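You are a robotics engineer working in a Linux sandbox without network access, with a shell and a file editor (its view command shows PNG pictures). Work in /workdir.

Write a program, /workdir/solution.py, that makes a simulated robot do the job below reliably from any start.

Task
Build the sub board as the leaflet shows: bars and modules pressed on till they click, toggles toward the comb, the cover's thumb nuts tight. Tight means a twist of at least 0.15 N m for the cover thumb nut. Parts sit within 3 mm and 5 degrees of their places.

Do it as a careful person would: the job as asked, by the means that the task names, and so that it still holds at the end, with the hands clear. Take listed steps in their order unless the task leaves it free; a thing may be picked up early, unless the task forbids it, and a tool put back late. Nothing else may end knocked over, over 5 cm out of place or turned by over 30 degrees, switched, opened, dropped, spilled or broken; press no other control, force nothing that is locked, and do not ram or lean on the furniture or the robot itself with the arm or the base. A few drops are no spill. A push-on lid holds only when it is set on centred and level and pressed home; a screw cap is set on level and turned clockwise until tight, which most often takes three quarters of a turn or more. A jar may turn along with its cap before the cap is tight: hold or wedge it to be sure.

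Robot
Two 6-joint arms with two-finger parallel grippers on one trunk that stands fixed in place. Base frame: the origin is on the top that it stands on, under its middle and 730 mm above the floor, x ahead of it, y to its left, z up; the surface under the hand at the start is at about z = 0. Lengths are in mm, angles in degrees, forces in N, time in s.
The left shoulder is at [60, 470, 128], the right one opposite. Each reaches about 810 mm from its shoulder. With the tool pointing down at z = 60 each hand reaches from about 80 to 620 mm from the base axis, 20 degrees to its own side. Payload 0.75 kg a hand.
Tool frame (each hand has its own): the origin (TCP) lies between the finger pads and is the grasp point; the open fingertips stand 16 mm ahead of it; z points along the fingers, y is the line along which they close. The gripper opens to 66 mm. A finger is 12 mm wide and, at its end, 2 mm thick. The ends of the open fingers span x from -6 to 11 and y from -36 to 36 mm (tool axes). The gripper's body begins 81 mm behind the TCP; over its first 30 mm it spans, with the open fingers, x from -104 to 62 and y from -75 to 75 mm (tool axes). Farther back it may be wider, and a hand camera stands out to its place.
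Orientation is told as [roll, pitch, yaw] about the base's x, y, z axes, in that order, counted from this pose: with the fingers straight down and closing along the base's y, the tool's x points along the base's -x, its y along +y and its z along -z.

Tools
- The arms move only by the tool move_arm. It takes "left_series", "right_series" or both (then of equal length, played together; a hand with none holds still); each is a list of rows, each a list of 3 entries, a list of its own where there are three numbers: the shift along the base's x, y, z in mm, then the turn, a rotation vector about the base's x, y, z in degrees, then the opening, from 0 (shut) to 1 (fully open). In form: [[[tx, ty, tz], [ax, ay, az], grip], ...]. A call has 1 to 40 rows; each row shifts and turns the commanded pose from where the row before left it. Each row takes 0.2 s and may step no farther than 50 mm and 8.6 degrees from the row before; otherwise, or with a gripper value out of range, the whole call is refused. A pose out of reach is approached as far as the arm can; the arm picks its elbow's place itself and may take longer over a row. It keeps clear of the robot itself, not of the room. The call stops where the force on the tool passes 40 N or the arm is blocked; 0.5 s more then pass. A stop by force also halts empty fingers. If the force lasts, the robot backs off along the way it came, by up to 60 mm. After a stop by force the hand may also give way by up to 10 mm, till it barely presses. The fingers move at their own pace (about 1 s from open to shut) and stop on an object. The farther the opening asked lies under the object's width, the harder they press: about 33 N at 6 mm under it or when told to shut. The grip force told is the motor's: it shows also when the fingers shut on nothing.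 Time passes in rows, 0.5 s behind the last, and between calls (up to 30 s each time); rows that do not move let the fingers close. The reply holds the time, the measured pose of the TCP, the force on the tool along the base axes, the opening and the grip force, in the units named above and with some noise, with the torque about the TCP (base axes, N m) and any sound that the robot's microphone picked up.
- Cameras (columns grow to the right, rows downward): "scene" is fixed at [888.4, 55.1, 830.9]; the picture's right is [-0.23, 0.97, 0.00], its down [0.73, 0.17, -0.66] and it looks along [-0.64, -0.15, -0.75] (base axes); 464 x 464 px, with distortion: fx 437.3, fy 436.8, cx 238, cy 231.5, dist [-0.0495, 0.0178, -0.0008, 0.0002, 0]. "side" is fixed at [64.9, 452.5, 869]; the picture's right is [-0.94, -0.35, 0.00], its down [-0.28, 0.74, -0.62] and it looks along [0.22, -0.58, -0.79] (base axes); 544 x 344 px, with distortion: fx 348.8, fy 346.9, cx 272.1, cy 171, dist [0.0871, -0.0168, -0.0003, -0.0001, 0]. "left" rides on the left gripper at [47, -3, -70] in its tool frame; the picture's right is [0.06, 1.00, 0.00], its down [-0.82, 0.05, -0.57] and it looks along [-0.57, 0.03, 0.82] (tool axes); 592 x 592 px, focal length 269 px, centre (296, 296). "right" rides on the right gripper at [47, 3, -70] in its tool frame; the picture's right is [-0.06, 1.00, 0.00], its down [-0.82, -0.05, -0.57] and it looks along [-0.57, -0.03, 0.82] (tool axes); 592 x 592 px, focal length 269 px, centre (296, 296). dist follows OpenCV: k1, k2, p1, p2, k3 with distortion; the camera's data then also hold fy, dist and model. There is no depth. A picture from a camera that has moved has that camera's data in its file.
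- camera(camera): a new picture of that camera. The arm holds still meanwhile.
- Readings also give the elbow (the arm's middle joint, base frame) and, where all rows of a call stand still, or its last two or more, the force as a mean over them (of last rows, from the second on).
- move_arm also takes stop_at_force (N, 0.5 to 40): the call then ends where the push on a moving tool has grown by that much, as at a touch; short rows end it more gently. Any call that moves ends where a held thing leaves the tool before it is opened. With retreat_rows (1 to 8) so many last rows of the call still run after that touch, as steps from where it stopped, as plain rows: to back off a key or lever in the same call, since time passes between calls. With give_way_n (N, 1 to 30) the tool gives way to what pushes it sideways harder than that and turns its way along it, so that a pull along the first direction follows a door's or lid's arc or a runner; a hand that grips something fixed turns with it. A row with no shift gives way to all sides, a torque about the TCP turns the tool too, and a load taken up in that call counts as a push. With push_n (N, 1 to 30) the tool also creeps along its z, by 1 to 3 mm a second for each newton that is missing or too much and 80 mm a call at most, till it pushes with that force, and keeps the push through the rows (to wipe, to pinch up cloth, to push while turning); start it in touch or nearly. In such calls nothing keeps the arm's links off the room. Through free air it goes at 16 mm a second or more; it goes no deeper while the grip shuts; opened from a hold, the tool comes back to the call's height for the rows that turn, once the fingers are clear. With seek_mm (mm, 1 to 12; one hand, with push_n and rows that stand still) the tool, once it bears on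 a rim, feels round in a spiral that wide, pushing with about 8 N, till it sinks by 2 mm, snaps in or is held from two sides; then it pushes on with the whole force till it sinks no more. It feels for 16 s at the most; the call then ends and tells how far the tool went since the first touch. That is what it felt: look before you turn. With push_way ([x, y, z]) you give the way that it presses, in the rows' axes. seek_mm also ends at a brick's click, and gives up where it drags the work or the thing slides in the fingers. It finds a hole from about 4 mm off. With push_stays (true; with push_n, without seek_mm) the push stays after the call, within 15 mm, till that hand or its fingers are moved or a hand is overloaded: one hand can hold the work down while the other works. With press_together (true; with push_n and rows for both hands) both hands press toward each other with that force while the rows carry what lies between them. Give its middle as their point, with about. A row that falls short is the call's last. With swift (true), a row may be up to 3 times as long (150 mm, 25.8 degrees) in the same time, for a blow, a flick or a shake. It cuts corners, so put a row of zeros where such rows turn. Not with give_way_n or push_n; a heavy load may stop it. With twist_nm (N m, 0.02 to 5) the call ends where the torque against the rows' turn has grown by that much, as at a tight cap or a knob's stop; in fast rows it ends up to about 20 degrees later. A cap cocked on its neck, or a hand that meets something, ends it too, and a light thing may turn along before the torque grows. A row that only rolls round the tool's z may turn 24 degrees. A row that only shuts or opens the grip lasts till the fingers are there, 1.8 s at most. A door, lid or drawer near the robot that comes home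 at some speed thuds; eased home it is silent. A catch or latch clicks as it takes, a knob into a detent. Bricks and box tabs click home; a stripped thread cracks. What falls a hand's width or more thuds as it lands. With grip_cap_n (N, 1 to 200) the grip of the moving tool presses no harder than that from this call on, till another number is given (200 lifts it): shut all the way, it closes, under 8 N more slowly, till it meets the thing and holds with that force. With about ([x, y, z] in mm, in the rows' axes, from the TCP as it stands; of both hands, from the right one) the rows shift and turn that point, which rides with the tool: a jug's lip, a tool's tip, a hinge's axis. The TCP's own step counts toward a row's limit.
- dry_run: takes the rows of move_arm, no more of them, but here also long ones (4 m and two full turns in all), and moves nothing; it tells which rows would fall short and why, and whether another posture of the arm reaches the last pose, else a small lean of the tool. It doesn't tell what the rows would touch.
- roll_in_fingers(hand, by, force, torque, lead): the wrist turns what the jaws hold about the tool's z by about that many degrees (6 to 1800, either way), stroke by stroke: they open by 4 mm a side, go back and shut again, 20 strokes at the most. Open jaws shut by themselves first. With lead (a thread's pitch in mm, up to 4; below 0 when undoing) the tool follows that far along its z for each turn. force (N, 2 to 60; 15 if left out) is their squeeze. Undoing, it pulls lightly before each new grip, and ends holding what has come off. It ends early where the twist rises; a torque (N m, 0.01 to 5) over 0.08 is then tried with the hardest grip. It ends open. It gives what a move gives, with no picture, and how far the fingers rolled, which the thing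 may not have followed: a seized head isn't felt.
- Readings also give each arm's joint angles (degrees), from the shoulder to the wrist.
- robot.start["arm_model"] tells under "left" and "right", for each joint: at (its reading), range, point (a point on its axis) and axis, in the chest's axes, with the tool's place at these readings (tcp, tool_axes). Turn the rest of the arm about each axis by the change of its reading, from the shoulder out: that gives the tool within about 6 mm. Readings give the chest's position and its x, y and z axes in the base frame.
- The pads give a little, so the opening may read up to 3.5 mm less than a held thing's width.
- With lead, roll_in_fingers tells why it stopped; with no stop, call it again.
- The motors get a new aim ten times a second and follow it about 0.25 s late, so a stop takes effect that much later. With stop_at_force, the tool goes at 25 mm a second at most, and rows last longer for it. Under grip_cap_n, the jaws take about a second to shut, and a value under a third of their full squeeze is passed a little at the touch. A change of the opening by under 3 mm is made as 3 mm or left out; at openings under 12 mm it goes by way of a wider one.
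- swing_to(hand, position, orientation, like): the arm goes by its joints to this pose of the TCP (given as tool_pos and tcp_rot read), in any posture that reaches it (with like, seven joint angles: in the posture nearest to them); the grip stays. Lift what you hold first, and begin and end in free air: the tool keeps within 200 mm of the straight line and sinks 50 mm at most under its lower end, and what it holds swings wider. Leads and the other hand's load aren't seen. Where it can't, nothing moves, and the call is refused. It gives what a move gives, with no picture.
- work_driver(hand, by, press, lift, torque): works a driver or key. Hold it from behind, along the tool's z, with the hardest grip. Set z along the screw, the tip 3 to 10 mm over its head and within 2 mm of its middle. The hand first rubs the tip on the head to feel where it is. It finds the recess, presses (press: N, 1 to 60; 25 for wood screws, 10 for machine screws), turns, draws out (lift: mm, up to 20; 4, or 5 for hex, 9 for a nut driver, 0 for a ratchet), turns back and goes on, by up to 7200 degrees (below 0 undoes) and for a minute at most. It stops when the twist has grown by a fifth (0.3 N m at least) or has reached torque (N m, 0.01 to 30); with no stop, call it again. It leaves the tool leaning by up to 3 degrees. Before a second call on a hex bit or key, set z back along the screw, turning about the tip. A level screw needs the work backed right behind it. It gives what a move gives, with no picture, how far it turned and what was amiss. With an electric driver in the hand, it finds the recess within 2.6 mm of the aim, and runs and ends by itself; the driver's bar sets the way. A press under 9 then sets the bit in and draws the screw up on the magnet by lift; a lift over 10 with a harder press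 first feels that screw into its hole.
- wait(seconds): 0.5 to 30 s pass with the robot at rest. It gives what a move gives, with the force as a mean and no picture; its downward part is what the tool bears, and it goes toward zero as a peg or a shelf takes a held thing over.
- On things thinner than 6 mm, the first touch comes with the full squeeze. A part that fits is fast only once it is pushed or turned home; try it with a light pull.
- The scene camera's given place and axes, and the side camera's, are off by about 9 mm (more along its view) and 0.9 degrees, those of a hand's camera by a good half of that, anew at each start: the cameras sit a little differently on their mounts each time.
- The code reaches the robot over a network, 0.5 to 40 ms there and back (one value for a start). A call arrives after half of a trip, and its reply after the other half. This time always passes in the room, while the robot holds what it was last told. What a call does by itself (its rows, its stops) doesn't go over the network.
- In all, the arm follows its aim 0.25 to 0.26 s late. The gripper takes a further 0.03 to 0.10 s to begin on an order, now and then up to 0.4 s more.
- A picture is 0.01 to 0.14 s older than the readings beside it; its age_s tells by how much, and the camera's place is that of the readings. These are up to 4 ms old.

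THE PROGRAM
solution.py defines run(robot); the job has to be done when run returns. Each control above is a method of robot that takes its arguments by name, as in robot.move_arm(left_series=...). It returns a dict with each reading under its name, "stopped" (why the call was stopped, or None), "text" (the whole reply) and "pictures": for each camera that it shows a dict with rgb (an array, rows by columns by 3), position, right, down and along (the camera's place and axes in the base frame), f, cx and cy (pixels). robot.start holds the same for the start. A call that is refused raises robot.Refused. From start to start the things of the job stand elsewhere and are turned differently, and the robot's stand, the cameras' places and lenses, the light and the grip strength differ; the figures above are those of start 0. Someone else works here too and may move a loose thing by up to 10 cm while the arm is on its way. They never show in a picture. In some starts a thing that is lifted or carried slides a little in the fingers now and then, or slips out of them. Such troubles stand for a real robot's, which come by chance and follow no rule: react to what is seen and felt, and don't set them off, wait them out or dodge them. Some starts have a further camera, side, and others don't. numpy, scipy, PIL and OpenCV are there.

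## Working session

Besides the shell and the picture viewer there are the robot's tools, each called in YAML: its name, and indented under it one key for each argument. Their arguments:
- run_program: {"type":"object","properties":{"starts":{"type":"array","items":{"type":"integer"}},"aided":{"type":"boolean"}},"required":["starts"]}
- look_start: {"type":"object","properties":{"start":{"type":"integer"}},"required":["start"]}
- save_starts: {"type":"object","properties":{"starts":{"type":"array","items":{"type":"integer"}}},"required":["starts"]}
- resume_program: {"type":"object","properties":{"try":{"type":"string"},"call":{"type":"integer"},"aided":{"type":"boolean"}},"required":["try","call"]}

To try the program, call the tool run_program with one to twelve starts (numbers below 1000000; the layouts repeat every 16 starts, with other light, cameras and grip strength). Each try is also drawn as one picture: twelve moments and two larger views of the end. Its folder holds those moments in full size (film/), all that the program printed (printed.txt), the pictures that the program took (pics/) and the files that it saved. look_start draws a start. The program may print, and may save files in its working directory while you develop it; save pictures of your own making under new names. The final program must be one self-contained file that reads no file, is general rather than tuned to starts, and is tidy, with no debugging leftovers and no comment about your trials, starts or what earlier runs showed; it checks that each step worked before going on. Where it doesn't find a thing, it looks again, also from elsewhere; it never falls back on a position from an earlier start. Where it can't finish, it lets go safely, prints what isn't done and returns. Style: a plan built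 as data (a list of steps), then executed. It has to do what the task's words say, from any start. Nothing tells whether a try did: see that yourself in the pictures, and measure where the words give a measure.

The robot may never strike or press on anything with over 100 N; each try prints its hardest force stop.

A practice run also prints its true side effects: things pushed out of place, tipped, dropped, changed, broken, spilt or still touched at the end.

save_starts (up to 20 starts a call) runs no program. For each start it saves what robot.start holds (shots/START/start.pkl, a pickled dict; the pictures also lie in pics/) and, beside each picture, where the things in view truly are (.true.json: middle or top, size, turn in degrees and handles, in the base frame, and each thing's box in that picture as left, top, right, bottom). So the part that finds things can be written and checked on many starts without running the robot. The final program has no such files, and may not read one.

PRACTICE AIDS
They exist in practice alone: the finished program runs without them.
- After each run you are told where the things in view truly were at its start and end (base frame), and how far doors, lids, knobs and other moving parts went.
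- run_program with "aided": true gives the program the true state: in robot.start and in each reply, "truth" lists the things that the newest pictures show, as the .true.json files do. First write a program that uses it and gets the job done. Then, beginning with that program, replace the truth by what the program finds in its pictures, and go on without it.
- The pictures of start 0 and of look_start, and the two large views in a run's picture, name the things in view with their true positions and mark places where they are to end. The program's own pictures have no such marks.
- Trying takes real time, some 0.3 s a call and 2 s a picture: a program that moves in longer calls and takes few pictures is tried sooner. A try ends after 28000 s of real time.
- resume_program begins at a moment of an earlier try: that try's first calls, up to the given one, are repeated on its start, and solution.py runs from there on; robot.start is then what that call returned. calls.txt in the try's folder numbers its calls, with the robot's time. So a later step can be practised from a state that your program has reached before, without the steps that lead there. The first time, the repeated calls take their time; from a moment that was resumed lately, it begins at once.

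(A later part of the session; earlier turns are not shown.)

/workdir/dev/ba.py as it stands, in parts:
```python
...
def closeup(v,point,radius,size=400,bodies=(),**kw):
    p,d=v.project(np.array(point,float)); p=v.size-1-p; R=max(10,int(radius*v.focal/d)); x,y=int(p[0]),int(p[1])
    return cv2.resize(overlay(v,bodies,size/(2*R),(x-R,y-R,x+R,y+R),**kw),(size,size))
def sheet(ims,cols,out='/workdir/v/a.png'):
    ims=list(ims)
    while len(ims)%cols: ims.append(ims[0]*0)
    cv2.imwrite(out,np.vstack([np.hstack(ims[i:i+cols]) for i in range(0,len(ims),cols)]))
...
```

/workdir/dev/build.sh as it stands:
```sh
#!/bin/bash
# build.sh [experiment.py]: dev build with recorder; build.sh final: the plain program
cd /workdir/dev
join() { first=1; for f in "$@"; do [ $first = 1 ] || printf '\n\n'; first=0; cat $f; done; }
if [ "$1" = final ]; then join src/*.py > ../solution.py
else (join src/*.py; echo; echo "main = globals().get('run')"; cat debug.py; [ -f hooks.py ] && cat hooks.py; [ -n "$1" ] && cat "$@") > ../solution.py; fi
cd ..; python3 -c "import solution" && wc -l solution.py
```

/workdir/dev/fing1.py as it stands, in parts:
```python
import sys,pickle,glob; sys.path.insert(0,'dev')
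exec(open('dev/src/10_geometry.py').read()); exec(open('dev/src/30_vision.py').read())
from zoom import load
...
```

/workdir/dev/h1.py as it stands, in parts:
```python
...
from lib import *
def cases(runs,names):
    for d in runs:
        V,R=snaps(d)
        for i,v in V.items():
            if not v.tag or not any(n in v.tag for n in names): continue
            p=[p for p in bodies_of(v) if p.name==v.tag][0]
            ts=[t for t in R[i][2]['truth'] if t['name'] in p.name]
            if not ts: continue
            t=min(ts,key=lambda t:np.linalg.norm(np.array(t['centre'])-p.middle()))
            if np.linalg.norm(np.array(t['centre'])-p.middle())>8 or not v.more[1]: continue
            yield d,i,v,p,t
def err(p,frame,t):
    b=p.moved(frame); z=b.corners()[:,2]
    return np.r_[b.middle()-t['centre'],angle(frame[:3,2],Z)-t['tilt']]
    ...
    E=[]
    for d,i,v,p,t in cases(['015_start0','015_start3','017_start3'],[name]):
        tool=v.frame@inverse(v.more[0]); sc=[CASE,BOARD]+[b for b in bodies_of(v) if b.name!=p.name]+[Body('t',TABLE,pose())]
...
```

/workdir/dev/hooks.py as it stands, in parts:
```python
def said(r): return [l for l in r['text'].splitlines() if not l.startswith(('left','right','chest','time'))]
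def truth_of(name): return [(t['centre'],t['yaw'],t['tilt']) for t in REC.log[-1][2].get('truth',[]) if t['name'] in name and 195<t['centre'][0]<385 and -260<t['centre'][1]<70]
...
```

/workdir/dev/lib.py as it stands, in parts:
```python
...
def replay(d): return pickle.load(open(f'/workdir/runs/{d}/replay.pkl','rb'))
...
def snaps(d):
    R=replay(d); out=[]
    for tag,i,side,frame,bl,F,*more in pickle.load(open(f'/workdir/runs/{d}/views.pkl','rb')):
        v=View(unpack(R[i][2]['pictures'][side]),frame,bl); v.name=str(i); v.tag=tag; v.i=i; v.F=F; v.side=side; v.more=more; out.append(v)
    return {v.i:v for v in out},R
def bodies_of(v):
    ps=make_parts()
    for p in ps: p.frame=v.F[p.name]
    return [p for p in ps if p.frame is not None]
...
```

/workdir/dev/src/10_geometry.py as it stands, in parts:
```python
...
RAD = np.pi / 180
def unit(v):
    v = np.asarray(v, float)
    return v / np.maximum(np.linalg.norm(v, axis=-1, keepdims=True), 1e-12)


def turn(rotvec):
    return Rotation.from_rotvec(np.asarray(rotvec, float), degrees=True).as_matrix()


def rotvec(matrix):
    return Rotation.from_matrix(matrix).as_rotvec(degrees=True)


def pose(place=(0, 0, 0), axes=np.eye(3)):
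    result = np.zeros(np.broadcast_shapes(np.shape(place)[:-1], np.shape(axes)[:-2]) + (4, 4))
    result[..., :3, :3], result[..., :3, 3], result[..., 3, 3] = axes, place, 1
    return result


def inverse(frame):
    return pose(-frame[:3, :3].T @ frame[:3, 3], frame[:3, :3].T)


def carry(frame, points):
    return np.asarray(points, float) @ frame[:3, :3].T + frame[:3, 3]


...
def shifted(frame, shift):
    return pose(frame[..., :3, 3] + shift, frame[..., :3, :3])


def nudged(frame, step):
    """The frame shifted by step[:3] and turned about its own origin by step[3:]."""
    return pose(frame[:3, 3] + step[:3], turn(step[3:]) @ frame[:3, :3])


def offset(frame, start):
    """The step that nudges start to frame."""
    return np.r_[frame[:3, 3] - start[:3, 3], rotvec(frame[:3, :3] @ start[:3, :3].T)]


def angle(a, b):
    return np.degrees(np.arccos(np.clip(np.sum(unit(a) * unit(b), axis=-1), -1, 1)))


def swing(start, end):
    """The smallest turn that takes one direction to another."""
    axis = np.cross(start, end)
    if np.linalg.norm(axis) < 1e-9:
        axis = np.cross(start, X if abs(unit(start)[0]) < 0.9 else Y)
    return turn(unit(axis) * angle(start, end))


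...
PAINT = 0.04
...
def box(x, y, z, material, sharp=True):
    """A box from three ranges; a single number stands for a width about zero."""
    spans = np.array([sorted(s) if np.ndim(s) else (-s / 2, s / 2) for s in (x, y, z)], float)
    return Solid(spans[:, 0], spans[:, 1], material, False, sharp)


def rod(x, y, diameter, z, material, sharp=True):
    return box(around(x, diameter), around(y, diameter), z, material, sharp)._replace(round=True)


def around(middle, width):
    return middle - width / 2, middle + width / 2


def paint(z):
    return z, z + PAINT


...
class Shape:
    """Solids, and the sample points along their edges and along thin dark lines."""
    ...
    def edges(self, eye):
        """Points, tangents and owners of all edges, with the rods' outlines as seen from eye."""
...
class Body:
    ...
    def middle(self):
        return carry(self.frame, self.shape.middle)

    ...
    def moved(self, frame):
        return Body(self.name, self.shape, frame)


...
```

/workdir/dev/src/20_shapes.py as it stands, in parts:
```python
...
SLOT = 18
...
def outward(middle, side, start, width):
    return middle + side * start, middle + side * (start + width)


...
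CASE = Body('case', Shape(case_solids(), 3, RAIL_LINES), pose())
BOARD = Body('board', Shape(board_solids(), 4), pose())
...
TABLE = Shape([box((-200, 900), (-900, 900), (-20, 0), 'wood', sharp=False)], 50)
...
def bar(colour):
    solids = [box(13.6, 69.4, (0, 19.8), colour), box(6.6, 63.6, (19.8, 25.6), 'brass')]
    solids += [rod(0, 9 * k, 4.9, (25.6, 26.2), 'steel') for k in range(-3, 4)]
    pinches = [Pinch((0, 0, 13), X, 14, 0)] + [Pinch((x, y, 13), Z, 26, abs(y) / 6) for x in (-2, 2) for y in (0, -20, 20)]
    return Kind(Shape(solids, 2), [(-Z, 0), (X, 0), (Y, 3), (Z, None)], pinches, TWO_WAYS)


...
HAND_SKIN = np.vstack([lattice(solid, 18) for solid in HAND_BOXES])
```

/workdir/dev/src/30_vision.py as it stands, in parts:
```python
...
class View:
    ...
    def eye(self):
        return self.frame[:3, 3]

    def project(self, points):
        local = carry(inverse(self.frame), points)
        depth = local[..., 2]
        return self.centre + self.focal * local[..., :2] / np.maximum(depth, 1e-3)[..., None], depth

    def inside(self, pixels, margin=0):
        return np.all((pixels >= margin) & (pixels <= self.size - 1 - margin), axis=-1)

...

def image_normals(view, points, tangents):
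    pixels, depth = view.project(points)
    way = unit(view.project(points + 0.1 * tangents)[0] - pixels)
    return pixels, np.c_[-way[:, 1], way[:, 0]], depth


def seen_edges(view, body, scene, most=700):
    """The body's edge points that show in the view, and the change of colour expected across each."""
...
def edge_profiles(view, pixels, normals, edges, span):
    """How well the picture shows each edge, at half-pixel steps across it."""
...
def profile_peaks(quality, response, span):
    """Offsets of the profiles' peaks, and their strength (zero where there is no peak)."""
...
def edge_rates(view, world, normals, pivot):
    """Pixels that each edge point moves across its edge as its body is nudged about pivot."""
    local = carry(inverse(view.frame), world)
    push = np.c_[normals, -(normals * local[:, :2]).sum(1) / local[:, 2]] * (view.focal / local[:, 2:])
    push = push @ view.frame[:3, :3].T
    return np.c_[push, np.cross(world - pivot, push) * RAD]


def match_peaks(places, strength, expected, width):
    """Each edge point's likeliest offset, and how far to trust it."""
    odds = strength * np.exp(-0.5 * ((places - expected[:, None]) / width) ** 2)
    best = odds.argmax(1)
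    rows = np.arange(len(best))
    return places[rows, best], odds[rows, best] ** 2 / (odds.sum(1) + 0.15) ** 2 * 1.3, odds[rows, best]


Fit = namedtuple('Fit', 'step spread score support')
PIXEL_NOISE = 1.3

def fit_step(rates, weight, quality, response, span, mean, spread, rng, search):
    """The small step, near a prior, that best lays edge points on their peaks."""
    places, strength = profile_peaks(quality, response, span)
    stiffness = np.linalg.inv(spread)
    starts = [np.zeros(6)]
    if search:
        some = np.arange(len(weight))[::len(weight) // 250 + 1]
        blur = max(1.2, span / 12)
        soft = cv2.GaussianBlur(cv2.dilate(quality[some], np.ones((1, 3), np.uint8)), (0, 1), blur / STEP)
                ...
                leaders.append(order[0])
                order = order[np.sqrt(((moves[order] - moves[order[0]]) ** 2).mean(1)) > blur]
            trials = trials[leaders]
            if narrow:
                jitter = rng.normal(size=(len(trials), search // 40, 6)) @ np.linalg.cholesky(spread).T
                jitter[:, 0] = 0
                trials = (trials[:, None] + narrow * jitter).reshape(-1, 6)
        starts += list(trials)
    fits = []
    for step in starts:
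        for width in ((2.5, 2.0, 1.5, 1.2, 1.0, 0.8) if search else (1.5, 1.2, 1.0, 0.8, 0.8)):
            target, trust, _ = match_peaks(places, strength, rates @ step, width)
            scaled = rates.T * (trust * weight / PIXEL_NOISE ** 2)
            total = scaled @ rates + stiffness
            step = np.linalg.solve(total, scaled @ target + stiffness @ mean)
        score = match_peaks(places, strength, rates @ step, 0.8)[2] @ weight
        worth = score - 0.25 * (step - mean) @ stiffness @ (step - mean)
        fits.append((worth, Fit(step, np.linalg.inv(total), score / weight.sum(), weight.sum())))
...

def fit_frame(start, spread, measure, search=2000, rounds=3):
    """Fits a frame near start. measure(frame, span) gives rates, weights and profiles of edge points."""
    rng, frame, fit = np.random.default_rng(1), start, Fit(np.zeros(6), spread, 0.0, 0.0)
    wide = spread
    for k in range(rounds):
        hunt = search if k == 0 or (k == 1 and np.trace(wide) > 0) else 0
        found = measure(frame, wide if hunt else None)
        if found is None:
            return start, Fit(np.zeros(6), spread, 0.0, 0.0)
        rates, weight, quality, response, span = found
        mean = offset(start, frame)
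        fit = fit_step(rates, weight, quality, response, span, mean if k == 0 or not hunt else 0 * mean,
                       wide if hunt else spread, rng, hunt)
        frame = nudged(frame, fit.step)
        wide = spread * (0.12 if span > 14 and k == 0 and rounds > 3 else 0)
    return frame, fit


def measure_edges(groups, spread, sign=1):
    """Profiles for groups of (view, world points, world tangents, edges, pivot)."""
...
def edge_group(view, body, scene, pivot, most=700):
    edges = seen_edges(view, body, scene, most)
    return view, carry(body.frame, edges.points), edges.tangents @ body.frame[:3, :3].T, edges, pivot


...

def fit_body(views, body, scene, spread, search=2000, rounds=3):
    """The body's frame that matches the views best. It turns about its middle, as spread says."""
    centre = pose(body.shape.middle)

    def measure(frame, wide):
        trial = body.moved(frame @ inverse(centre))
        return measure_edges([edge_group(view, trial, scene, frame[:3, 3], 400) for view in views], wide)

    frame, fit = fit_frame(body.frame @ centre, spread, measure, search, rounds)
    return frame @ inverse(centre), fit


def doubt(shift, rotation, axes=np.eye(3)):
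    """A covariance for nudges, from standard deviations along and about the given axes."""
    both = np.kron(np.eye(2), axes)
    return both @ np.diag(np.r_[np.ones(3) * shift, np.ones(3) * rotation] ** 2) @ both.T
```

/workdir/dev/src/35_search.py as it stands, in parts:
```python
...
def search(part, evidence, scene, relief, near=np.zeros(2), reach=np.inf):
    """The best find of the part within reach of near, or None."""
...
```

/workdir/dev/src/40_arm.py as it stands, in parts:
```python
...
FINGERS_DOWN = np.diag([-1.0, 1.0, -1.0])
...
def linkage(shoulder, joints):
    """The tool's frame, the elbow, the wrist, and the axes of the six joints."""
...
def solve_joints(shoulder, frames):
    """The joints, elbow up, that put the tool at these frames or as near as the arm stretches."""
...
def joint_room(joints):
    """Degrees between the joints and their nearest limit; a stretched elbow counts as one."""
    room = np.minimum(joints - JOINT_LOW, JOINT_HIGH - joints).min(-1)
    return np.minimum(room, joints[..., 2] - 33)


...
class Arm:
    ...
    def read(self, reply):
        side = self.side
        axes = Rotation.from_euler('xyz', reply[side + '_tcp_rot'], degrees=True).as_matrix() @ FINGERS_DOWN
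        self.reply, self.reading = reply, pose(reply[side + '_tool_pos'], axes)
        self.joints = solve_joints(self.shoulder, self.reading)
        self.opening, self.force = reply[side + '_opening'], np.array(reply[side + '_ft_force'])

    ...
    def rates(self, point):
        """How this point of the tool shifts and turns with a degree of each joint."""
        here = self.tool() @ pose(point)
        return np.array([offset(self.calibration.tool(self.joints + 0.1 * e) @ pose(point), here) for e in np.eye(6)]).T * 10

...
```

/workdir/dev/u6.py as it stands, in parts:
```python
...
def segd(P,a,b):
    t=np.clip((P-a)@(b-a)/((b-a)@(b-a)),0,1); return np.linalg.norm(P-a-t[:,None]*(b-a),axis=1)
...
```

```bash
cd /workdir/dev; cat > h2.py <<'E'
# parametric model fit. usage: h2.py kind
from h1 import *
def m_bar(P,c='green'):
    s=[box(P['w'],P['l'],(0,P['h']),c),box(P['bw'],P['bl'],(P['h'],P['bh']),'brass')]
    return s+[rod(0,P['p']*k,P['d'],paint(P['sh']),'steel') for k in range(-3,4)]
def m_entry(P,c=None):
    return [box(outward(0,side,P['g'],P['t']),P['l'],(P['z0'],P['h']),'grey') for side in (1,-1)]+[box(2*P['g'],P['cl'],(P['c0'],P['ch']),'grey')]
def m_nut(P,c=None): return [rod(0,0,P['D'],(P['a'],P['h']),'gloss'),rod(0,0,P['d'],(PAINT,P['a']),'gloss'),rod(0,0,5.5,paint(0),'dark')]
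def m_comb(P,c=None):
    return [box(P['w'],P['l'],(P['a'],P['h']),'grey'),box((P['x0'],-P['w']/2),P['hl'],(P['ha'],P['hh']),'grey')]+[box(P['tw'],around(SLOT*(k-2.5),P['tl']),(0,P['a']),'copper') for k in range(6)]
M={'bar':(m_bar,dict(w=13.6,l=69.4,h=19.8,bw=6.6,bl=63.6,bh=25.6,p=9,d=4.9,sh=25.9),['th bar','al bar'],2,13.1),
   'entry':(m_entry,dict(g=2.3,t=3,l=35.7,z0=0,h=22.6,cl=29.1,c0=3,ch=22.6),['entry'],1.5,11.3),
   'nut':(m_nut,dict(D=25,a=4,h=16.4,d=15.8),['nut'],1.5,8.2),
   'comb':(m_comb,dict(w=6,l=103.8,a=9.8,h=22.8,x0=-22,hl=20,ha=9.8,hh=22.8,tw=2.6,tl=6.6),['comb'],2,11.4)}
make,P,names,sp,zc=M[sys.argv[1]]; P={k:float(x) for k,x in P.items()}; K=list(P); P0=dict(P)
obs=[]
for d in ['015_start0','015_start3','017_start3']:
    V,R=snaps(d); ks=sorted(V)
    for i,v in V.items():
        if not v.more[1]: continue
        for p in bodies_of(v):
            if not any(n in p.name for n in names): continue
            px,dep=v.project(p.middle())
            if not(v.inside(px,60) and 0<dep<(150 if sys.argv[1]!='comb' else 200)): continue
            ts=[t for t in R[i][2]['truth'] if t['name'] in p.name]
            if not ts: continue
            t=min(ts,key=lambda t:np.linalg.norm(np.array(t['centre'])-p.middle()))
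            if np.linalg.norm(np.array(t['centre'])-p.middle())>5 or abs(angle(p.frame[:3,2],Z)-t['tilt'])>6: continue
            if (t['tilt'] not in (0,90,180)): continue
            ax=p.frame[:3,:3]; k=np.abs(ax[2]).argmax(); ax=swing(ax[:,k]*np.sign(ax[2,k]),Z)@ax if np.abs(ax[2,k])>0.99 else None
            if ax is None: continue
            obs.append([v,p,pose(t['centre'],ax),None,[CASE,BOARD]+[b for b in bodies_of(v) if b.name!=p.name]+[Body('t',TABLE,pose())]])
obs=obs[::len(obs)//70+1]; print(len(obs),'views', sum(o[0].tag==o[1].name for o in obs),'in hand')
C=inverse(pose(obs[0][1].shape.middle)); prior=np.linalg.inv(doubt(.5,(.4,.4,1.5)))
for o in obs: o[3]=o[2]
for it in range(7):
    H=np.eye(len(K))/1.0**2; g=H@np.array([P0[k]-P[k] for k in K]); keep=[]; sc=[]
    for o in obs:
        v,p,f0,f,scene=o; c='green' if 'earth' in p.name else 'blue'; S=Shape(make(P,c),sp); b=Body(p.name,S,f@C)
        e=seen_edges(v,b,scene,600)
        if len(e.points)<10: keep.append(None); continue
        w=carry(b.frame,e.points); px,n,_=image_normals(v,w,e.tangents@b.frame[:3,:3].T); A=edge_rates(v,w,n,f[:3,3])
        t=(e.points-S.low[e.owner])/(S.high-S.low)[e.owner]; B=[]
        for k in K:
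            s=make(dict(P,**{k:P[k]+.01}),c); lo,hi=np.array([x.low for x in s])[e.owner],np.array([x.high for x in s])[e.owner]
            B.append((((lo+t*(hi-lo)-e.points)/.01@b.frame[:3,:3].T)*A[:,:3]).sum(1))
        B=np.array(B).T; q,r=edge_profiles(v,px,n,e,6); pl,st=profile_peaks(q,r,6); tg,tr,od=match_peaks(pl,st,np.zeros(len(w)),[2.5,2,1.5,1.2,1,1,1][it])
        W=tr*e.weight/PIXEL_NOISE**2; sc.append(od@e.weight/e.weight.sum())
        Haa=A.T*W@A+prior; Hab=A.T*W@B; ga=A.T*W@tg+prior@offset(f0,f)
        H+=B.T*W@B-Hab.T@np.linalg.solve(Haa,Hab); g+=B.T*W@tg-Hab.T@np.linalg.solve(Haa,ga); keep.append((Haa,Hab,ga))
    dp=np.linalg.solve(H,g) if it>0 else np.zeros(len(K))
    for o,k in zip(obs,keep):
        if k: o[3]=nudged(o[3],np.linalg.solve(k[0],k[2]-k[1]@dp))
    for k,x in zip(K,dp): P[k]+=x
    print(round(np.mean(sc),3),{k:round(float(x),2) for k,x in P.items()})
E
python3 h2.py bar; python3 h2.py entry; python3 h2.py nut; python3 h2.py comb; grep -m3 -E "earth bar|comb busbar|cable entry|thumb nut" ../truth_all.txt;  grep -E "comb busbar|thumb nut|cable entry" ../truth_all.txt | head -8
```

```text
48 views 14 in hand
0.695 {'w': 13.6, 'l': 69.4, 'h': 19.8, 'bw': 6.6, 'bl': 63.6, 'bh': 25.6, 'p': 9.0, 'd': 4.9, 'sh': 25.9}
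0.745 {'w': 13.33, 'l': 69.15, 'h': 19.63, 'bw': 6.71, 'bl': 63.5, 'bh': 25.44, 'p': 9.05, 'd': 5.04, 'sh': 26.11}
0.724 {'w': 13.31, 'l': 69.07, 'h': 19.6, 'bw': 6.72, 'bl': 63.44, 'bh': 25.41, 'p': 9.05, 'd': 5.06, 'sh': 26.22}
0.692 {'w': 13.3, 'l': 69.05, 'h': 19.6, 'bw': 6.71, 'bl': 63.41, 'bh': 25.41, 'p': 9.05, 'd': 5.07, 'sh': 26.31}
0.658 {'w': 13.28, 'l': 69.02, 'h': 19.62, 'bw': 6.7, 'bl': 63.39, 'bh': 25.41, 'p': 9.05, 'd': 5.08, 'sh': 26.38}
0.66 {'w': 13.27, 'l': 69.01, 'h': 19.63, 'bw': 6.7, 'bl': 63.36, 'bh': 25.42, 'p': 9.05, 'd': 5.08, 'sh': 26.46}
0.661 {'w': 13.27, 'l': 68.99, 'h': 19.63, 'bw': 6.69, 'bl': 63.34, 'bh': 25.43, 'p': 9.04, 'd': 5.09, 'sh': 26.51}
48 views 3 in hand
0.768 {'g': 2.3, 't': 3.0, 'l': 35.7, 'z0': 0.0, 'h': 22.6, 'cl': 29.1, 'c0': 3.0, 'ch': 22.6}
0.796 {'g': 2.21, 't': 3.14, 'l': 35.21, 'z0': 0.06, 'h': 22.37, 'cl': 29.04, 'c0': 3.34, 'ch': 22.82}
0.774 {'g': 2.2, 't': 3.16, 'l': 35.18, 'z0': 0.1, 'h': 22.34, 'cl': 28.99, 'c0': 3.36, 'ch': 22.92}
0.748 {'g': 2.2, 't': 3.18, 'l': 35.19, 'z0': 0.14, 'h': 22.33, 'cl': 28.97, 'c0': 3.33, 'ch': 22.88}
0.724 {'g': 2.2, 't': 3.18, 'l': 35.21, 'z0': 0.18, 'h': 22.33, 'cl': 28.91, 'c0': 3.27, 'ch': 22.87}
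0.726 {'g': 2.2, 't': 3.19, 'l': 35.22, 'z0': 0.2, 'h': 22.33, 'cl': 28.9, 'c0': 3.28, 'ch': 22.86}
0.727 {'g': 2.2, 't': 3.19, 'l': 35.23, 'z0': 0.21, 'h': 22.33, 'cl': 28.87, 'c0': 3.26, 'ch': 22.86}
29 views 5 in hand
0.761 {'D': 25.0, 'a': 4.0, 'h': 16.4, 'd': 15.8}
0.811 {'D': 24.83, 'a': 3.98, 'h': 15.75, 'd': 16.12}
0.804 {'D': 24.85, 'a': 3.98, 'h': 15.62, 'd': 16.07}
0.774 {'D': 24.87, 'a': 3.96, 'h': 15.57, 'd': 16.01}
0.738 {'D': 24.88, 'a': 3.93, 'h': 15.56, 'd': 15.97}
0.739 {'D': 24.88, 'a': 3.92, 'h': 15.56, 'd': 15.96}
0.739 {'D': 24.89, 'a': 3.92, 'h': 15.55, 'd': 15.96}
66 views 2 in hand
0.637 {'w': 6.0, 'l': 103.8, 'a': 9.8, 'h': 22.8, 'x0': -22.0, 'hl': 20.0, 'ha': 9.8, 'hh': 22.8, 'tw': 2.6, 'tl': 6.6}
0.76 {'w': 5.76, 'l': 103.7, 'a': 8.98, 'h': 22.05, 'x0': -21.77, 'hl': 19.84, 'ha': 8.63, 'hh': 21.99, 'tw': 3.11, 'tl': 6.77}
0.777 {'w': 5.76, 'l': 103.7, 'a': 8.82, 'h': 21.94, 'x0': -21.75, 'hl': 19.8, 'ha': 8.54, 'hh': 21.93, 'tw': 3.23, 'tl': 6.81}
0.773 {'w': 5.81, 'l': 103.71, 'a': 8.77, 'h': 21.87, 'x0': -21.75, 'hl': 19.81, 'ha': 8.5, 'hh': 21.87, 'tw': 3.3, 'tl': 6.83}
0.765 {'w': 5.84, 'l': 103.72, 'a': 8.76, 'h': 21.84, 'x0': -21.75, 'hl': 19.83, 'ha': 8.51, 'hh': 21.84, 'tw': 3.32, 'tl': 6.79}
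0.772 {'w': 5.86, 'l': 103.72, 'a': 8.76, 'h': 21.81, 'x0': -21.76, 'hl': 19.84, 'ha': 8.51, 'hh': 21.81, 'tw': 3.35, 'tl': 6.75}
0.776 {'w': 5.87, 'l': 103.71, 'a': 8.75, 'h': 21.8, 'x0': -21.76, 'hl': 19.85, 'ha': 8.52, 'hh': 21.8, 'tw': 3.36, 'tl': 6.72}
   cable entry [149, -305, 12] [36, 11, 23] -32 0 [0, 23] 
   cable entry [226, -472, 27] [36, 11, 23] -3 0 [15, 38] 
   cable entry [243, -320, 27] [36, 11, 23] 101 0 [15, 38] 
   cable entry [149, -305, 12] [36, 11, 23] -32 0 [0, 23] 
   cable entry [226, -472, 27] [36, 11, 23] -3 0 [15, 38] 
   cable entry [243, -320, 27] [36, 11, 23] 101 0 [15, 38] 
   comb busbar [426, -113, 30] [104, 25, 23] -90 0 [18, 41] 
   cover thumb nut [226, -560, 9] [25, 25, 17] 144 180 [0, 17] 
   cable entry [132, -197, 12] [36, 11, 23] -89 0 [0, 23] 
   cable entry [163, -330, 12] [36, 11, 23] 158 0 [0, 23] 
   cable entry [237, -509, 27] [36, 11, 23] 80 0 [15, 38] 
```

```bash
cd /workdir/dev; python3 - <<'E'
import re
p='src/20_shapes.py'; s=open(p).read()
s=s.replace("""    solids = [box(13.6, 69.4, (0, 19.8), colour), box(6.6, 63.6, (19.8, 25.6), 'brass')]
    solids += [rod(0, 9 * k, 4.9, (25.6, 26.2), 'steel') for k in range(-3, 4)]""","""    solids = [box(13.3, 69, (0, 19.6), colour), box(6.7, 63.4, (19.6, 25.4), 'brass')]
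    solids += [rod(0, 9.04 * k, 5.1, paint(26.3), 'steel') for k in range(-3, 4)]""")
open(p,'w').write(s)
E
python3 h1.py "th bar,al bar" v | cut -c1-150 | grep -E " (380|382|384|394|447|449|451|459|281|283|298|331|333|350|376|406) |mean"
```

```text
5_start0 380 0.68 before [ 0.17  0.64 -0.06  0.07] after [-0.12  1.68 -0.85  1.47] 4 [0.09 0.1  0.2  0.28 0.44 0.11]
5_start0 382 0.68 before [ 0.57  1.74 -0.53 -2.46] after [ 0.78  1.37 -0.62 -2.74] 3 [0.09 0.09 0.2  0.27 0.44 0.1 ]
5_start0 384 0.69 before [-0.25  1.79 -0.15 -2.94] after [-0.15  1.71  0.08 -2.72] 3 [0.09 0.09 0.19 0.26 0.44 0.1 ]
5_start0 394 0.72 before [ 0.2   1.84 -1.13  0.04] after [0.27 1.27 0.3  0.76] 0 [0.08 0.17 0.25 0.46 0.45 0.1 ]
5_start3 281 0.7 before [-0.1  -0.47  0.48  0.14] after [-0.04 -0.35  0.07  0.85] 4 [0.09 0.13 0.24 0.31 0.46 0.13]
5_start3 283 0.71 before [ 0.28  1.81 -1.53 -2.66] after [ 0.09 -0.66  0.26 -0.14] 3 [0.1  0.15 0.27 0.36 0.48 0.13]
5_start3 298 0.65 before [-0.17  1.62 -1.18 -0.83] after [-0.3   1.14  0.88  0.47] 1 [0.11 0.12 0.26 0.33 0.53 0.15]
th bar 38 mean [-0.2  -0.13  0.21  0.05  0.62] sd [0.84 0.43 0.95 0.93 0.09]
5_start0 447 0.64 before [ 0.31  0.33 -0.32  0.46] after [-0.37  0.31  1.06  0.99] 0 [0.09 0.08 0.17 0.41 0.23 0.1 ]
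5_start0 449 0.71 before [ 0.71  0.48  0.65 -1.8 ] after [ 0.73  1.47 -1.13 -0.91] 2 [0.09 0.09 0.2  0.28 0.44 0.1 ]
5_start0 451 0.72 before [ 0.7   1.93 -0.77 -2.71] after [ 0.62  1.74 -0.81 -2.06] 3 [0.09 0.09 0.19 0.27 0.44 0.1 ]
5_start0 459 0.75 before [-0.19  2.26 -1.13  0.28] after [-0.04  1.35 -0.05  1.47] 0 [0.09 0.21 0.29 0.53 0.46 0.11]
5_start3 331 0.73 before [-0.46 -0.19 -0.19  0.33] after [-0.4  -0.53 -0.16  0.89] 0 [0.09 0.15 0.25 0.33 0.44 0.12]
5_start3 333 0.62 before [ 0.13 -1.65 -1.98 -2.76] after [-0.53 -1.15 -1.56 -1.96] 3 [0.1  0.13 0.28 0.33 0.49 0.14]
5_start3 350 0.64 before [-0.77 -1.99 -0.67 -3.81] after [-0.38 -1.94 -0.6  -3.4 ] 4 [0.09 0.13 0.28 0.34 0.49 0.13]
5_start3 376 0.67 before [-0.09 -2.92 -2.   -3.69] after [-0.08 -2.77 -0.46 -3.27] 4 [0.09 0.12 0.27 0.33 0.48 0.13]
5_start3 394 0.66 before [-1.   -2.65 -2.07 -3.87] after [-1.04 -2.21 -1.59 -3.59] 4 [0.09 0.13 0.27 0.33 0.48 0.13]
5_start3 406 0.65 before [-0.86 -2.51 -2.69 -3.85] after [-0.81 -2.55 -1.9  -3.26] 4 [0.09 0.13 0.26 0.33 0.48 0.13]
al bar 24 mean [-1.23 -0.39  0.47 -1.64  0.66] sd [1.53 0.42 0.94 1.95 0.05]
```

```bash
cd /workdir/dev; cat > h3.py <<'E'
from h1 import *
ims=[]
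for d,i,v,p,t in cases([sys.argv[1]],[sys.argv[2]]):
    if str(i) not in sys.argv[3].split(','): continue
    tool=v.frame@inverse(v.more[0]); sc=[CASE,BOARD]+[b for b in bodies_of(v) if b.name!=p.name]+[Body('t',TABLE,pose())]
    f,fit=fit_body([v],p,sc,doubt((2.5,.4,2.5),(.7,5,.7),tool[:3,:3]),1500)
    print(i,fit.score,err(p,f,t),t['centre'],t['tilt'],t['foot_top_z'],rotvec(f[:3,:3]),'in hand',(inverse(tool)@f)[:3,3])
    ims.append(closeup(v,p.middle(),p.shape.radius*1.15,760,[p.moved(f)],scene=sc,r=1.2)[:,190:570])
sheet(ims,len(ims))
E
python3 h3.py 015_start3 "bar" 283,333,376,406
```

```text
283 0.7052268366914568 [ 0.09 -0.66  0.26 -0.14] [348.0, -51.0, 61.0] 3 [46.0, 76.0] [  0.27   4.48 179.85] in hand [ 1.6   0.65 24.54]
333 0.6151194914552979 [-0.53 -1.15 -1.56 -1.96] [350.0, -135.0, 59.0] 3 [44.0, 74.0] [  0.73   1.46 179.7 ] in hand [-0.14 -0.03 24.47]
376 0.6669219696385605 [-0.08 -2.77 -0.46 -3.27] [347.0, -134.0, 34.0] 4 [19.0, 50.0] [  -0.41    1.06 -179.94] in hand [ 0.02 -0.24 23.36]
406 0.6538361150611639 [-0.81 -2.55 -1.9  -3.26] [348.0, -133.0, 35.0] 4 [19.0, 50.0] [  0.51  -1.05 179.83] in hand [-0.18 -0.27 23.12]
```

View /workdir/v/a.png

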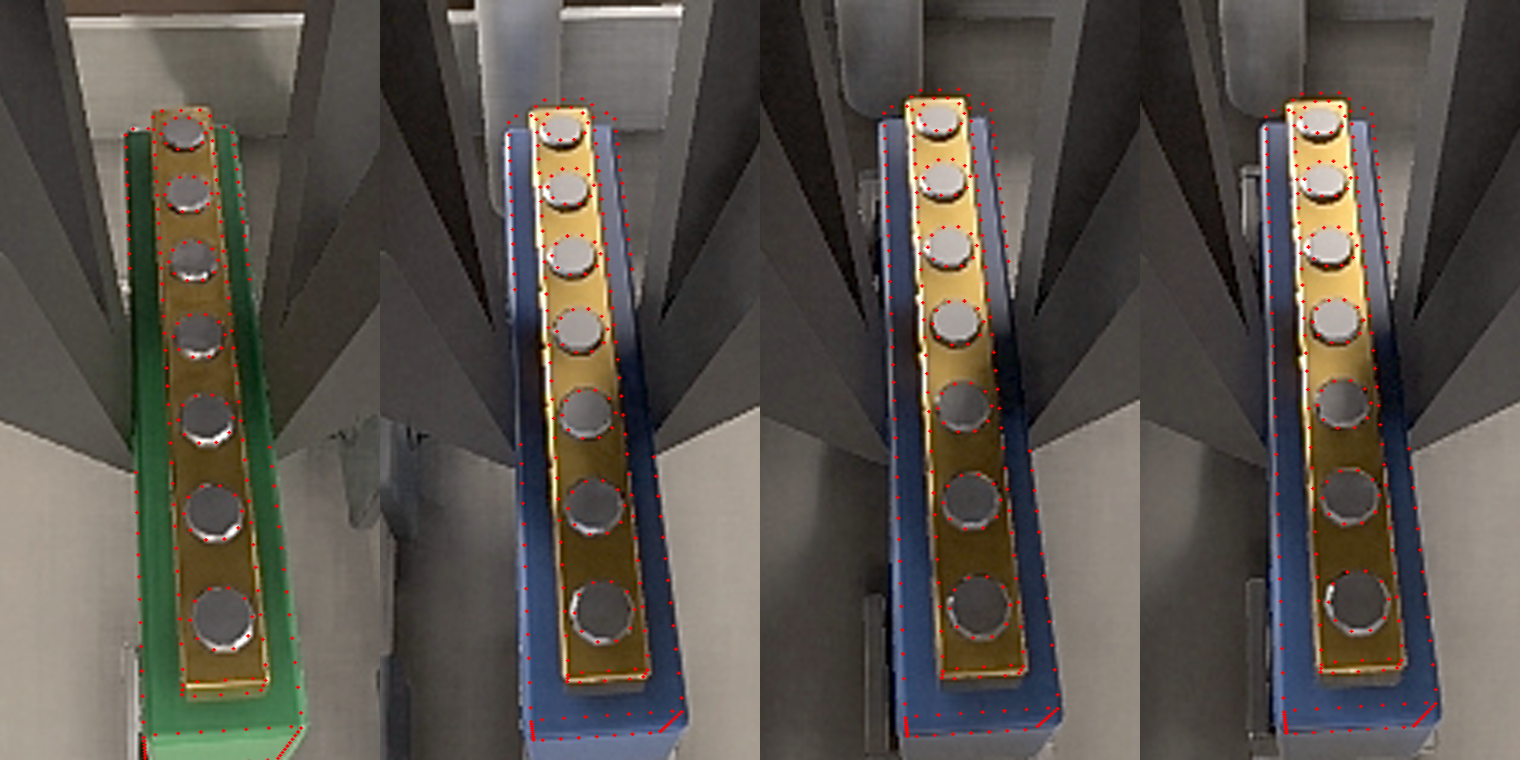

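```bash
cd /workdir/dev; cp -r src src_old15; python3 - <<'E'
p='src/30_vision.py'; s=open(p).read()
old=s[s.index("    fits = []\n    for step in starts:"):s.index("def fit_frame")]
new='''
    def refined(step, widths):
        for width in widths:
            target, trust, _ = match_peaks(places, strength, rates @ step, width)
            scaled = rates.T * (trust * weight / PIXEL_NOISE ** 2)
            total = scaled @ rates + stiffness
            step = np.linalg.solve(total, scaled @ target + stiffness @ mean)
        score = match_peaks(places, strength, rates @ step, 0.8)[2] @ weight
        worth = score - 0.25 * (step - mean) @ stiffness @ (step - mean)
        return worth, Fit(step, np.linalg.inv(total), score / weight.sum(), weight.sum())

    fits = [refined(step, (2.5, 2.0, 1.5, 1.2, 1.0, 0.8) if search else (1.5, 1.2, 1.0, 0.8, 0.8)) for step in starts]
    best = max(fits, key=lambda fit: fit[0])[1]
    if thorough:
        sizes, ways = np.linalg.eigh(best.spread)
        fits += [refined(best.step + k * np.sqrt(sizes[i]) * ways[:, i], (1.0, 1.0, 0.8, 0.8))
                 for i in (-1, -2) for k in (-12, -9, -6, -4, 4, 6, 9, 12)]
    return max(fits, key=lambda fit: fit[0])[1]


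'''
s=s.replace(old,new)
s=s.replace("def fit_step(rates, weight, quality, response, span, mean, spread, rng, search):","def fit_step(rates, weight, quality, response, span, mean, spread, rng, search, thorough):")
s=s.replace("def fit_frame(start, spread, measure, search=2000, rounds=3):","def fit_frame(start, spread, measure, search=2000, rounds=3, thorough=False):")
s=s.replace("wide if hunt else spread, rng, hunt)","wide if hunt else spread, rng, hunt, thorough and k < 2)")
s=s.replace("def fit_body(views, body, scene, spread, search=2000, rounds=3):","def fit_body(views, body, scene, spread, search=2000, rounds=3, thorough=False):")
s=s.replace("""        return measure_edges([edge_group(view, trial, scene, frame[:3, 3], 400) for view in views], wide)

    frame, fit = fit_frame(body.frame @ centre, spread, measure, search, rounds)""","""        groups = [edge_group(view, trial, scene, frame[:3, 3], 400) for view in views]
        for group in groups if thorough else ():
            even_out(group[3])
        return measure_edges(groups, wide)

    frame, fit = fit_frame(body.frame @ centre, spread, measure, search, rounds, thorough)""")
s=s.replace('''def image_normals(''','''EVEN = 0.5
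def even_out(edges):
    """Lessens the weight of long straight edges, whose points all share one error."""
    lines = np.c_[edges.tangents, np.cross(edges.points, edges.tangents)]
    which = np.unique(np.round(lines, 2), axis=0, return_inverse=True)[1].ravel()
    edges.weight[:] *= np.maximum(np.bincount(which, edges.weight)[which] / 3, 1) ** -EVEN


def image_normals(''',1)
open(p,'w').write(s)
s=open('h1.py').read().replace("tool[:3,:3]),1500)","tool[:3,:3]),1500,3,TH)").replace("def cases","TH=int(os.environ.get('TH',1)); import lib; lib.EVEN=float(os.environ.get('EV',.5))\ndef cases")
open('h1.py','w').write(s)
s=open('h3.py').read().replace("tool[:3,:3]),1500)","tool[:3,:3]),1500,3,TH)");open('h3.py','w').write(s)
E
for ev in 0 0.5 0.8; do echo EV $ev; EV=$ev python3 h1.py "th bar,al bar,entry,comb,nut,board cover,amp"; done
```

```text
EV 0
th bar 38 mean [-0.25 -0.11  0.31 -0.02  0.63] sd [0.85 0.42 1.19 0.94 0.08]
al bar 24 mean [-1.19 -0.4   0.42 -1.6   0.66] sd [1.5  0.41 0.9  1.9  0.05]
entry 38 mean [0.07 0.08 0.22 0.27 0.67] sd [0.53 0.47 0.98 0.87 0.06]
comb 4 mean [-0.23 -0.4   0.88  0.48  0.64] sd [0.62 0.53 1.11 0.69 0.07]
nut 14 mean [-0.63 -0.41  1.37  0.73  0.76] sd [0.73 0.49 1.37 2.59 0.07]
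board cover 8 mean [ 0.11 -0.31  1.29  0.34  0.58] sd [0.71 0.57 0.88 0.59 0.06]
amp 33 mean [ 0.08  0.31  0.08 -0.07  0.67] sd [0.67 0.8  0.62 0.9  0.08]
EV 0.5
th bar 38 mean [-0.17 -0.1   0.16 -0.13  0.61] sd [0.69 0.44 1.32 0.78 0.07]
al bar 24 mean [-0.92 -0.37  0.05 -1.3   0.62] sd [1.33 0.39 0.94 1.65 0.06]
entry 38 mean [-0.07  0.06  0.55  0.16  0.66] sd [0.43 0.47 0.84 0.69 0.06]
comb 4 mean [-0.25 -0.42  0.87  0.64  0.62] sd [0.6  0.53 1.07 0.77 0.07]
nut 14 mean [-0.63 -0.41  1.37  0.73  0.76] sd [0.73 0.49 1.37 2.59 0.07]
board cover 8 mean [ 0.14 -0.32  1.44  0.18  0.56] sd [0.7  0.56 0.88 0.5  0.05]
amp 33 mean [ 0.15  0.34  0.03 -0.19  0.65] sd [0.49 0.86 0.66 1.09 0.08]
EV 0.8
th bar 38 mean [-0.08 -0.1   0.27  0.07  0.59] sd [0.63 0.45 1.26 1.04 0.07]
al bar 24 mean [-0.51 -0.3  -0.26 -0.58  0.61] sd [1.14 0.39 0.75 1.07 0.06]
entry 38 mean [-0.13  0.06  0.76  0.1   0.66] sd [0.45 0.46 0.46 0.69 0.06]
comb 4 mean [-0.38 -0.5   1.13  0.47  0.6 ] sd [0.5  0.51 0.8  0.73 0.09]
nut 14 mean [-0.63 -0.41  1.37  0.73  0.76] sd [0.73 0.49 1.37 2.59 0.07]
board cover 8 mean [ 0.16 -0.32  1.42  0.17  0.56] sd [0.7  0.56 0.93 0.5  0.05]
amp 33 mean [ 0.14  0.35  0.03 -0.19  0.65] sd [0.5  0.87 0.65 1.11 0.08]
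```

```bash
cd /workdir/dev; EV=0.8 python3 h1.py "al bar" v | cut -c1-130 | tail -18;  EV=0.8 python3 h3.py 015_start3 "bar" 283,333,376,406
```

```text
5_start0 459 0.74 before [-0.19  2.26 -1.13  0.28] after [ 0.01  1.37 -0.03  1.54] 0 [0.13 0.19 0.28 0.53 0.58 0.18]
5_start3 313 0.65 before [-0.36 -0.54  0.84  0.31] after [-0.15 -1.21  1.32  0.6 ] 1 [0.12 0.24 0.25 0.29 0.46 0.21]
5_start3 315 0.65 before [-0.16 -0.42  1.56  0.3 ] after [0.03 0.06 0.91 0.62] 0 [0.12 0.25 0.25 0.3  0.46 0.2 ]
5_start3 331 0.7 before [-0.46 -0.19 -0.19  0.33] after [-0.28 -0.56 -0.05  0.85] 0 [0.12 0.18 0.28 0.38 0.5  0.19]
5_start3 333 0.58 before [ 0.13 -1.65 -1.98 -2.76] after [-0.01 -1.29 -2.08 -2.25] 3 [0.14 0.17 0.31 0.4  0.57 0.23]
5_start3 335 0.56 before [-0.45 -1.54 -2.28 -3.89] after [-0.2   0.53  0.01 -0.17] 4 [0.14 0.21 0.35 0.47 0.55 0.22]
5_start3 348 0.58 before [-0.09 -1.13 -1.84 -3.97] after [-0.14 -0.01  0.7  -0.99] 4 [0.13 0.23 0.38 0.52 0.53 0.22]
5_start3 350 0.57 before [-0.77 -1.99 -0.67 -3.81] after [-0.24 -0.61  0.86 -1.06] 4 [0.13 0.22 0.36 0.53 0.53 0.22]
5_start3 362 0.57 before [-0.06 -2.59 -3.07 -3.85] after [-0.04 -1.41  0.03 -1.05] 4 [0.13 0.22 0.37 0.51 0.52 0.21]
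5_start3 364 0.57 before [-0.98 -2.34 -1.53 -3.52] after [-0.44 -1.17  0.11 -1.22] 4 [0.13 0.22 0.35 0.5  0.52 0.22]
5_start3 376 0.55 before [-0.09 -2.92 -2.   -3.69] after [ 0.03 -2.78 -0.52 -3.29] 4 [0.13 0.16 0.31 0.38 0.55 0.22]
5_start3 378 0.57 before [ 0.06 -3.35 -0.86 -3.83] after [ 0.09 -1.59  0.94 -1.13] 4 [0.13 0.21 0.34 0.51 0.53 0.21]
5_start3 392 0.57 before [-0.33 -2.69 -1.95 -3.88] after [-0.11 -1.32  0.76 -0.71] 4 [0.13 0.23 0.37 0.52 0.52 0.22]
5_start3 394 0.55 before [-1.   -2.65 -2.07 -3.87] after [-0.89 -0.87 -0.04 -1.1 ] 4 [0.13 0.22 0.36 0.52 0.53 0.22]
5_start3 406 0.57 before [-0.86 -2.51 -2.69 -3.85] after [-0.64 -1.15  0.02 -0.86] 4 [0.13 0.23 0.37 0.5  0.51 0.21]
5_start3 408 0.57 before [-1.08 -3.19 -1.41 -3.79] after [-0.81 -1.7   0.46 -1.4 ] 4 [0.13 0.23 0.36 0.5  0.52 0.21]
5_start3 421 0.59 before [-0.84 -2.68 -2.84 -3.81] after [-0.88 -1.12 -0.   -0.92] 4 [0.13 0.23 0.36 0.49 0.51 0.21]
al bar 24 mean [-0.51 -0.3  -0.26 -0.58  0.61] sd [1.14 0.39 0.75 1.07 0.06]
283 0.7080075282326198 [ 0.16 -0.64  0.21 -0.16] [348.0, -51.0, 61.0] 3 [46.0, 76.0] [ -0.23   4.46 179.92] in hand [ 1.57  0.51 24.59]
333 0.5759513134559082 [-0.01 -1.29 -2.08 -2.25] [350.0, -135.0, 59.0] 3 [44.0, 74.0] [  -0.13   -1.17 -179.51] in hand [-0.26  0.59 24.97]
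376 0.553984528747717 [ 0.03 -2.78 -0.52 -3.29] [347.0, -134.0, 34.0] 4 [19.0, 50.0] [  -0.25    1.09 -179.78] in hand [ 0.   -0.11 23.42]
406 0.5675723400000221 [-0.64 -1.15  0.02 -0.86] [348.0, -133.0, 35.0] 4 [19.0, 50.0] [  1.15  -4.79 179.8 ] in hand [ 1.89 -0.22 21.32]
```

```bash
cd /workdir/dev; cat >> u6.py <<'E'
print('----')
for d,ii in (('015_start0',(178,1039,1048)),('015_start3',(108,118,125))):
  R=replay(d)
  for i in ii:
    r=R[i][2]; print(d,i,[l[:330] for l in r['text'].splitlines() if 'body' in l or 'itself' in l])
    T=pose(r['right_tool_pos'],Rotation.from_euler('xyz',r['right_tcp_rot'],degrees=True).as_matrix()@FINGERS_DOWN)
    q=solve_joints(S,T); _,el,wr,_=linkage(S,q); P=carry(T,HAND_SKIN); dd=segd(P,S,el); k=dd.argmin()
    print('   ',q,dd[k].round(),HAND_SKIN[k],'axis',segd(carry(T,np.outer(np.linspace(-200,0,30),Z)),S,el).min().round())
print([ (i,[l for l in R[i][2]['text'].splitlines() if 'reach' in l or 'short' in l][0][:150]) for i in range(len(R)) if 'reach' in R[i][2].get('text','')][:3])
E
python3 u6.py | sed -n '/----/,$p' | cut -c1-400; grep -E "thumb nut|cable entry" ../truth_all.txt | python3 -c "
import sys,re
for l in sys.stdin:
    c=eval(re.search(r'\[.*?\]',l)[0]); d=((c[0]-60)**2+(c[1]+470)**2)**.5
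    if d<185 or (c[0]**2+c[1]**2)**.5<200: print(round(d),l.strip())"
```

```text
----
015_start0 178 ["left hand out of reach, approached as far as the arm can: row 17 (row 17: the arm would meet the robot's body; short by 18.0 mm and 4.0 degrees)"]
    [ -2.48 -22.05 106.3   -0.63  94.71  -4.13] 214.0 [ 62.  18. -66.] axis 265.0
015_start0 1039 ["right hand out of reach, approached as far as the arm can: row 2 (row 2: the arm would meet the robot's body; short by 5.0 mm and 0.0 degrees)"]
    [ 36.45 -28.61 153.42  -1.36  54.17 -38.06] 101.0 [ 24.  75. -78.] axis 157.0
015_start0 1048 ["right hand out of reach, approached as far as the arm can: row 3 (row 3: the arm would meet the robot's body; short by 3.0 mm and 1.0 degrees)"]
    [ 38.38 -31.39 153.82  -3.    54.89 -35.33] 98.0 [ 62.  18. -83.] axis 154.0
015_start3 108 ["right hand out of reach, approached as far as the arm can: row 7 (row 7: the arm would meet the robot's body; short by 10.0 mm and 0.0 degrees)"]
    [-10.95 -34.86 151.3    6.97  65.49  35.23] 86.0 [ 24. -75. -78.] axis 143.0
015_start3 118 ["right hand out of reach, approached as far as the arm can: row 6 (row 6: the arm would meet the robot's body; short by 4.0 mm and 0.0 degrees)"]
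    [-10.09 -35.14 150.68   6.03  66.85  37.45] 86.0 [ 24. -75. -78.] axis 142.0
015_start3 125 ["right hand out of reach, approached as far as the arm can: row 11 (row 11: the arm would meet the robot's body; short by 1.0 mm and 3.0 degrees)"]
    [-18.77 -21.87 144.97  12.67  72.2   20.48] 110.0 [ 62. -18. -66.] axis 158.0
[(108, "right hand out of reach, approached as far as the arm can: row 7 (row 7: the arm would meet the robot's body; short by 10.0 mm and 0.0 degrees)"), (109, "right hand out of reach, approached as far as the arm can: row 2 (row 2: the arm would meet the robot's body; short by 6.0 mm and 1.0 degrees)"), (118, "right hand out of reach, approached as far as the arm can: row 6 (row 6: the arm woul
166 cable entry [226, -472, 27] [36, 11, 23] -3 0 [15, 38]
174 cable entry [163, -330, 12] [36, 11, 23] 158 0 [0, 23]
181 cable entry [237, -509, 27] [36, 11, 23] 80 0 [15, 38]
158 cable entry [181, -571, 12] [36, 11, 23] 158 0 [0, 23]
162 cable entry [215, -516, 27] [36, 11, 23] -159 0 [15, 38]
159 cable entry [188, -376, 27] [36, 11, 23] -172 0 [15, 38]
137 cable entry [196, -483, 27] [36, 11, 23] -45 0 [15, 38]
148 cover thumb nut [130, -340, 9] [25, 25, 17] 16 0 [0, 17]
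130 cable entry [126, -358, 12] [36, 11, 23] 158 0 [0, 23]
168 cable entry [226, -498, 27] [36, 11, 23] -48 0 [15, 38]
178 cover thumb nut [136, -309, 9] [25, 25, 17] 89 0 [0, 17]
134 cable entry [165, -386, 12] [36, 11, 23] 105 0 [0, 23]
151 cable entry [198, -408, 27] [36, 11, 23] -52 0 [15, 38]
131 cable entry [173, -404, 20] [36, 11, 23] 7 36 [0, 40]
138 cable entry [196, -493, 27] [36, 11, 23] 1 0 [15, 38]
151 cable entry [165, -361, 6] [36, 11, 23] 115 90 [0, 11]
157 cable entry [132, -330, 12] [36, 11, 23] -137 0 [0, 23]
172 cable entry [228, -435, 27] [36, 11, 23] -144 0 [15, 38]
149 cable entry [190, -398, 27] [36, 11, 23] -123 0 [15, 38]
173 cable entry [233, -475, 20] [36, 11, 23] 85 37 [0, 40]
138 cover thumb nut [141, -358, 9] [25, 25, 17] -73 0 [0, 17]
133 cable entry [192, -485, 27] [36, 11, 23] 67 0 [15, 38]
133 cover thumb nut [153, -375, 9] [25, 25, 17] 12 0 [0, 17]
181 cable entry [155, -316, 12] [36, 11, 23] 91 0 [0, 23]
153 cable entry [187, -385, 27] [36, 11, 23] -56 0 [15, 38]
155 cover thumb nut [203, -530, 12] [25, 25, 17] -6 87 [-4, 28]
```

```bash
cd /workdir/dev; sed -i "s/def said(r): return \[l for l in r\['text'\].splitlines() if not l.startswith(('left','right','chest','time'))\]/def said(r): return [l for l in r['text'].splitlines() if not l.startswith(('left_','right_','chest','time'))]/" debug.py; grep -n "def said" debug.py; cat > x7.py <<'E'
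def segd(P,a,b):
    t=np.clip((P-a)@(b-a)/((b-a)@(b-a)),0,1); return np.linalg.norm(P-a-t[:,None]*(b-a),axis=1)
def main(robot):
    rng=np.random.default_rng(0); out=[]
    for side,mode,count in (('right','base',900),('left','pole',350),('right','pole',150)):
        arm=Arm(robot,side,pose()); S=arm.shoulder; n=0
        while n<count:
            ax=turn(np.r_[rng.normal(size=2)*16,0])@turn(rng.uniform(0,360)*Z)@FINGERS_DOWN
            if mode=='base':
                a=rng.uniform(-60,85)*RAD; p=S*[1,1,0]+rng.uniform(105,200)*np.array([np.cos(a),np.sin(a),0])+rng.uniform(10,130)*Z
            else: p=np.array([rng.uniform(40,170),rng.uniform(-130,130),rng.uniform(10,200)])
            T=pose(p,ax); q=solve_joints(S,T)
            if joint_room(q)<2: continue
            _,el,wr,_=linkage(S,q)
            if mode=='base':
                d=segd(carry(T,np.outer(np.linspace(-200,0,30),Z)),S,el).min()
                if not 122<d<180: continue
                safe=shifted(T,unit((p-S)*[1,1,0])*110+60*Z)
            else:
                P=carry(T,HAND_SKIN); d=np.hypot(P[:,0],P[:,1]).min()
                if d>100 or d<3: continue
                safe=shifted(T,110*X)
            qs=solve_joints(S,safe)
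            if joint_room(qs)<-3: continue
            fr=list(linkage(S,np.linspace(arm.joints,qs,9)[1:])[0])+[T]; rows=[]; c=arm.reading
            for f in fr: s=offset(f,c); rows.append([s[:3].tolist(),s[3:].tolist(),0.5]); c=f
            try: r=robot.dry_run(**{side+'_series':rows})
            except robot.Refused as e: r={'text':'REF '+str(e)}
            out.append((side,mode,T,r['text'])); n+=1
    pickle.dump(out,open('dry.pkl','wb'))
    for o in out[:6]+out[900:904]: print(o[3][:260])
E
./build.sh x7.py
```

```text
2082 solution.py
```

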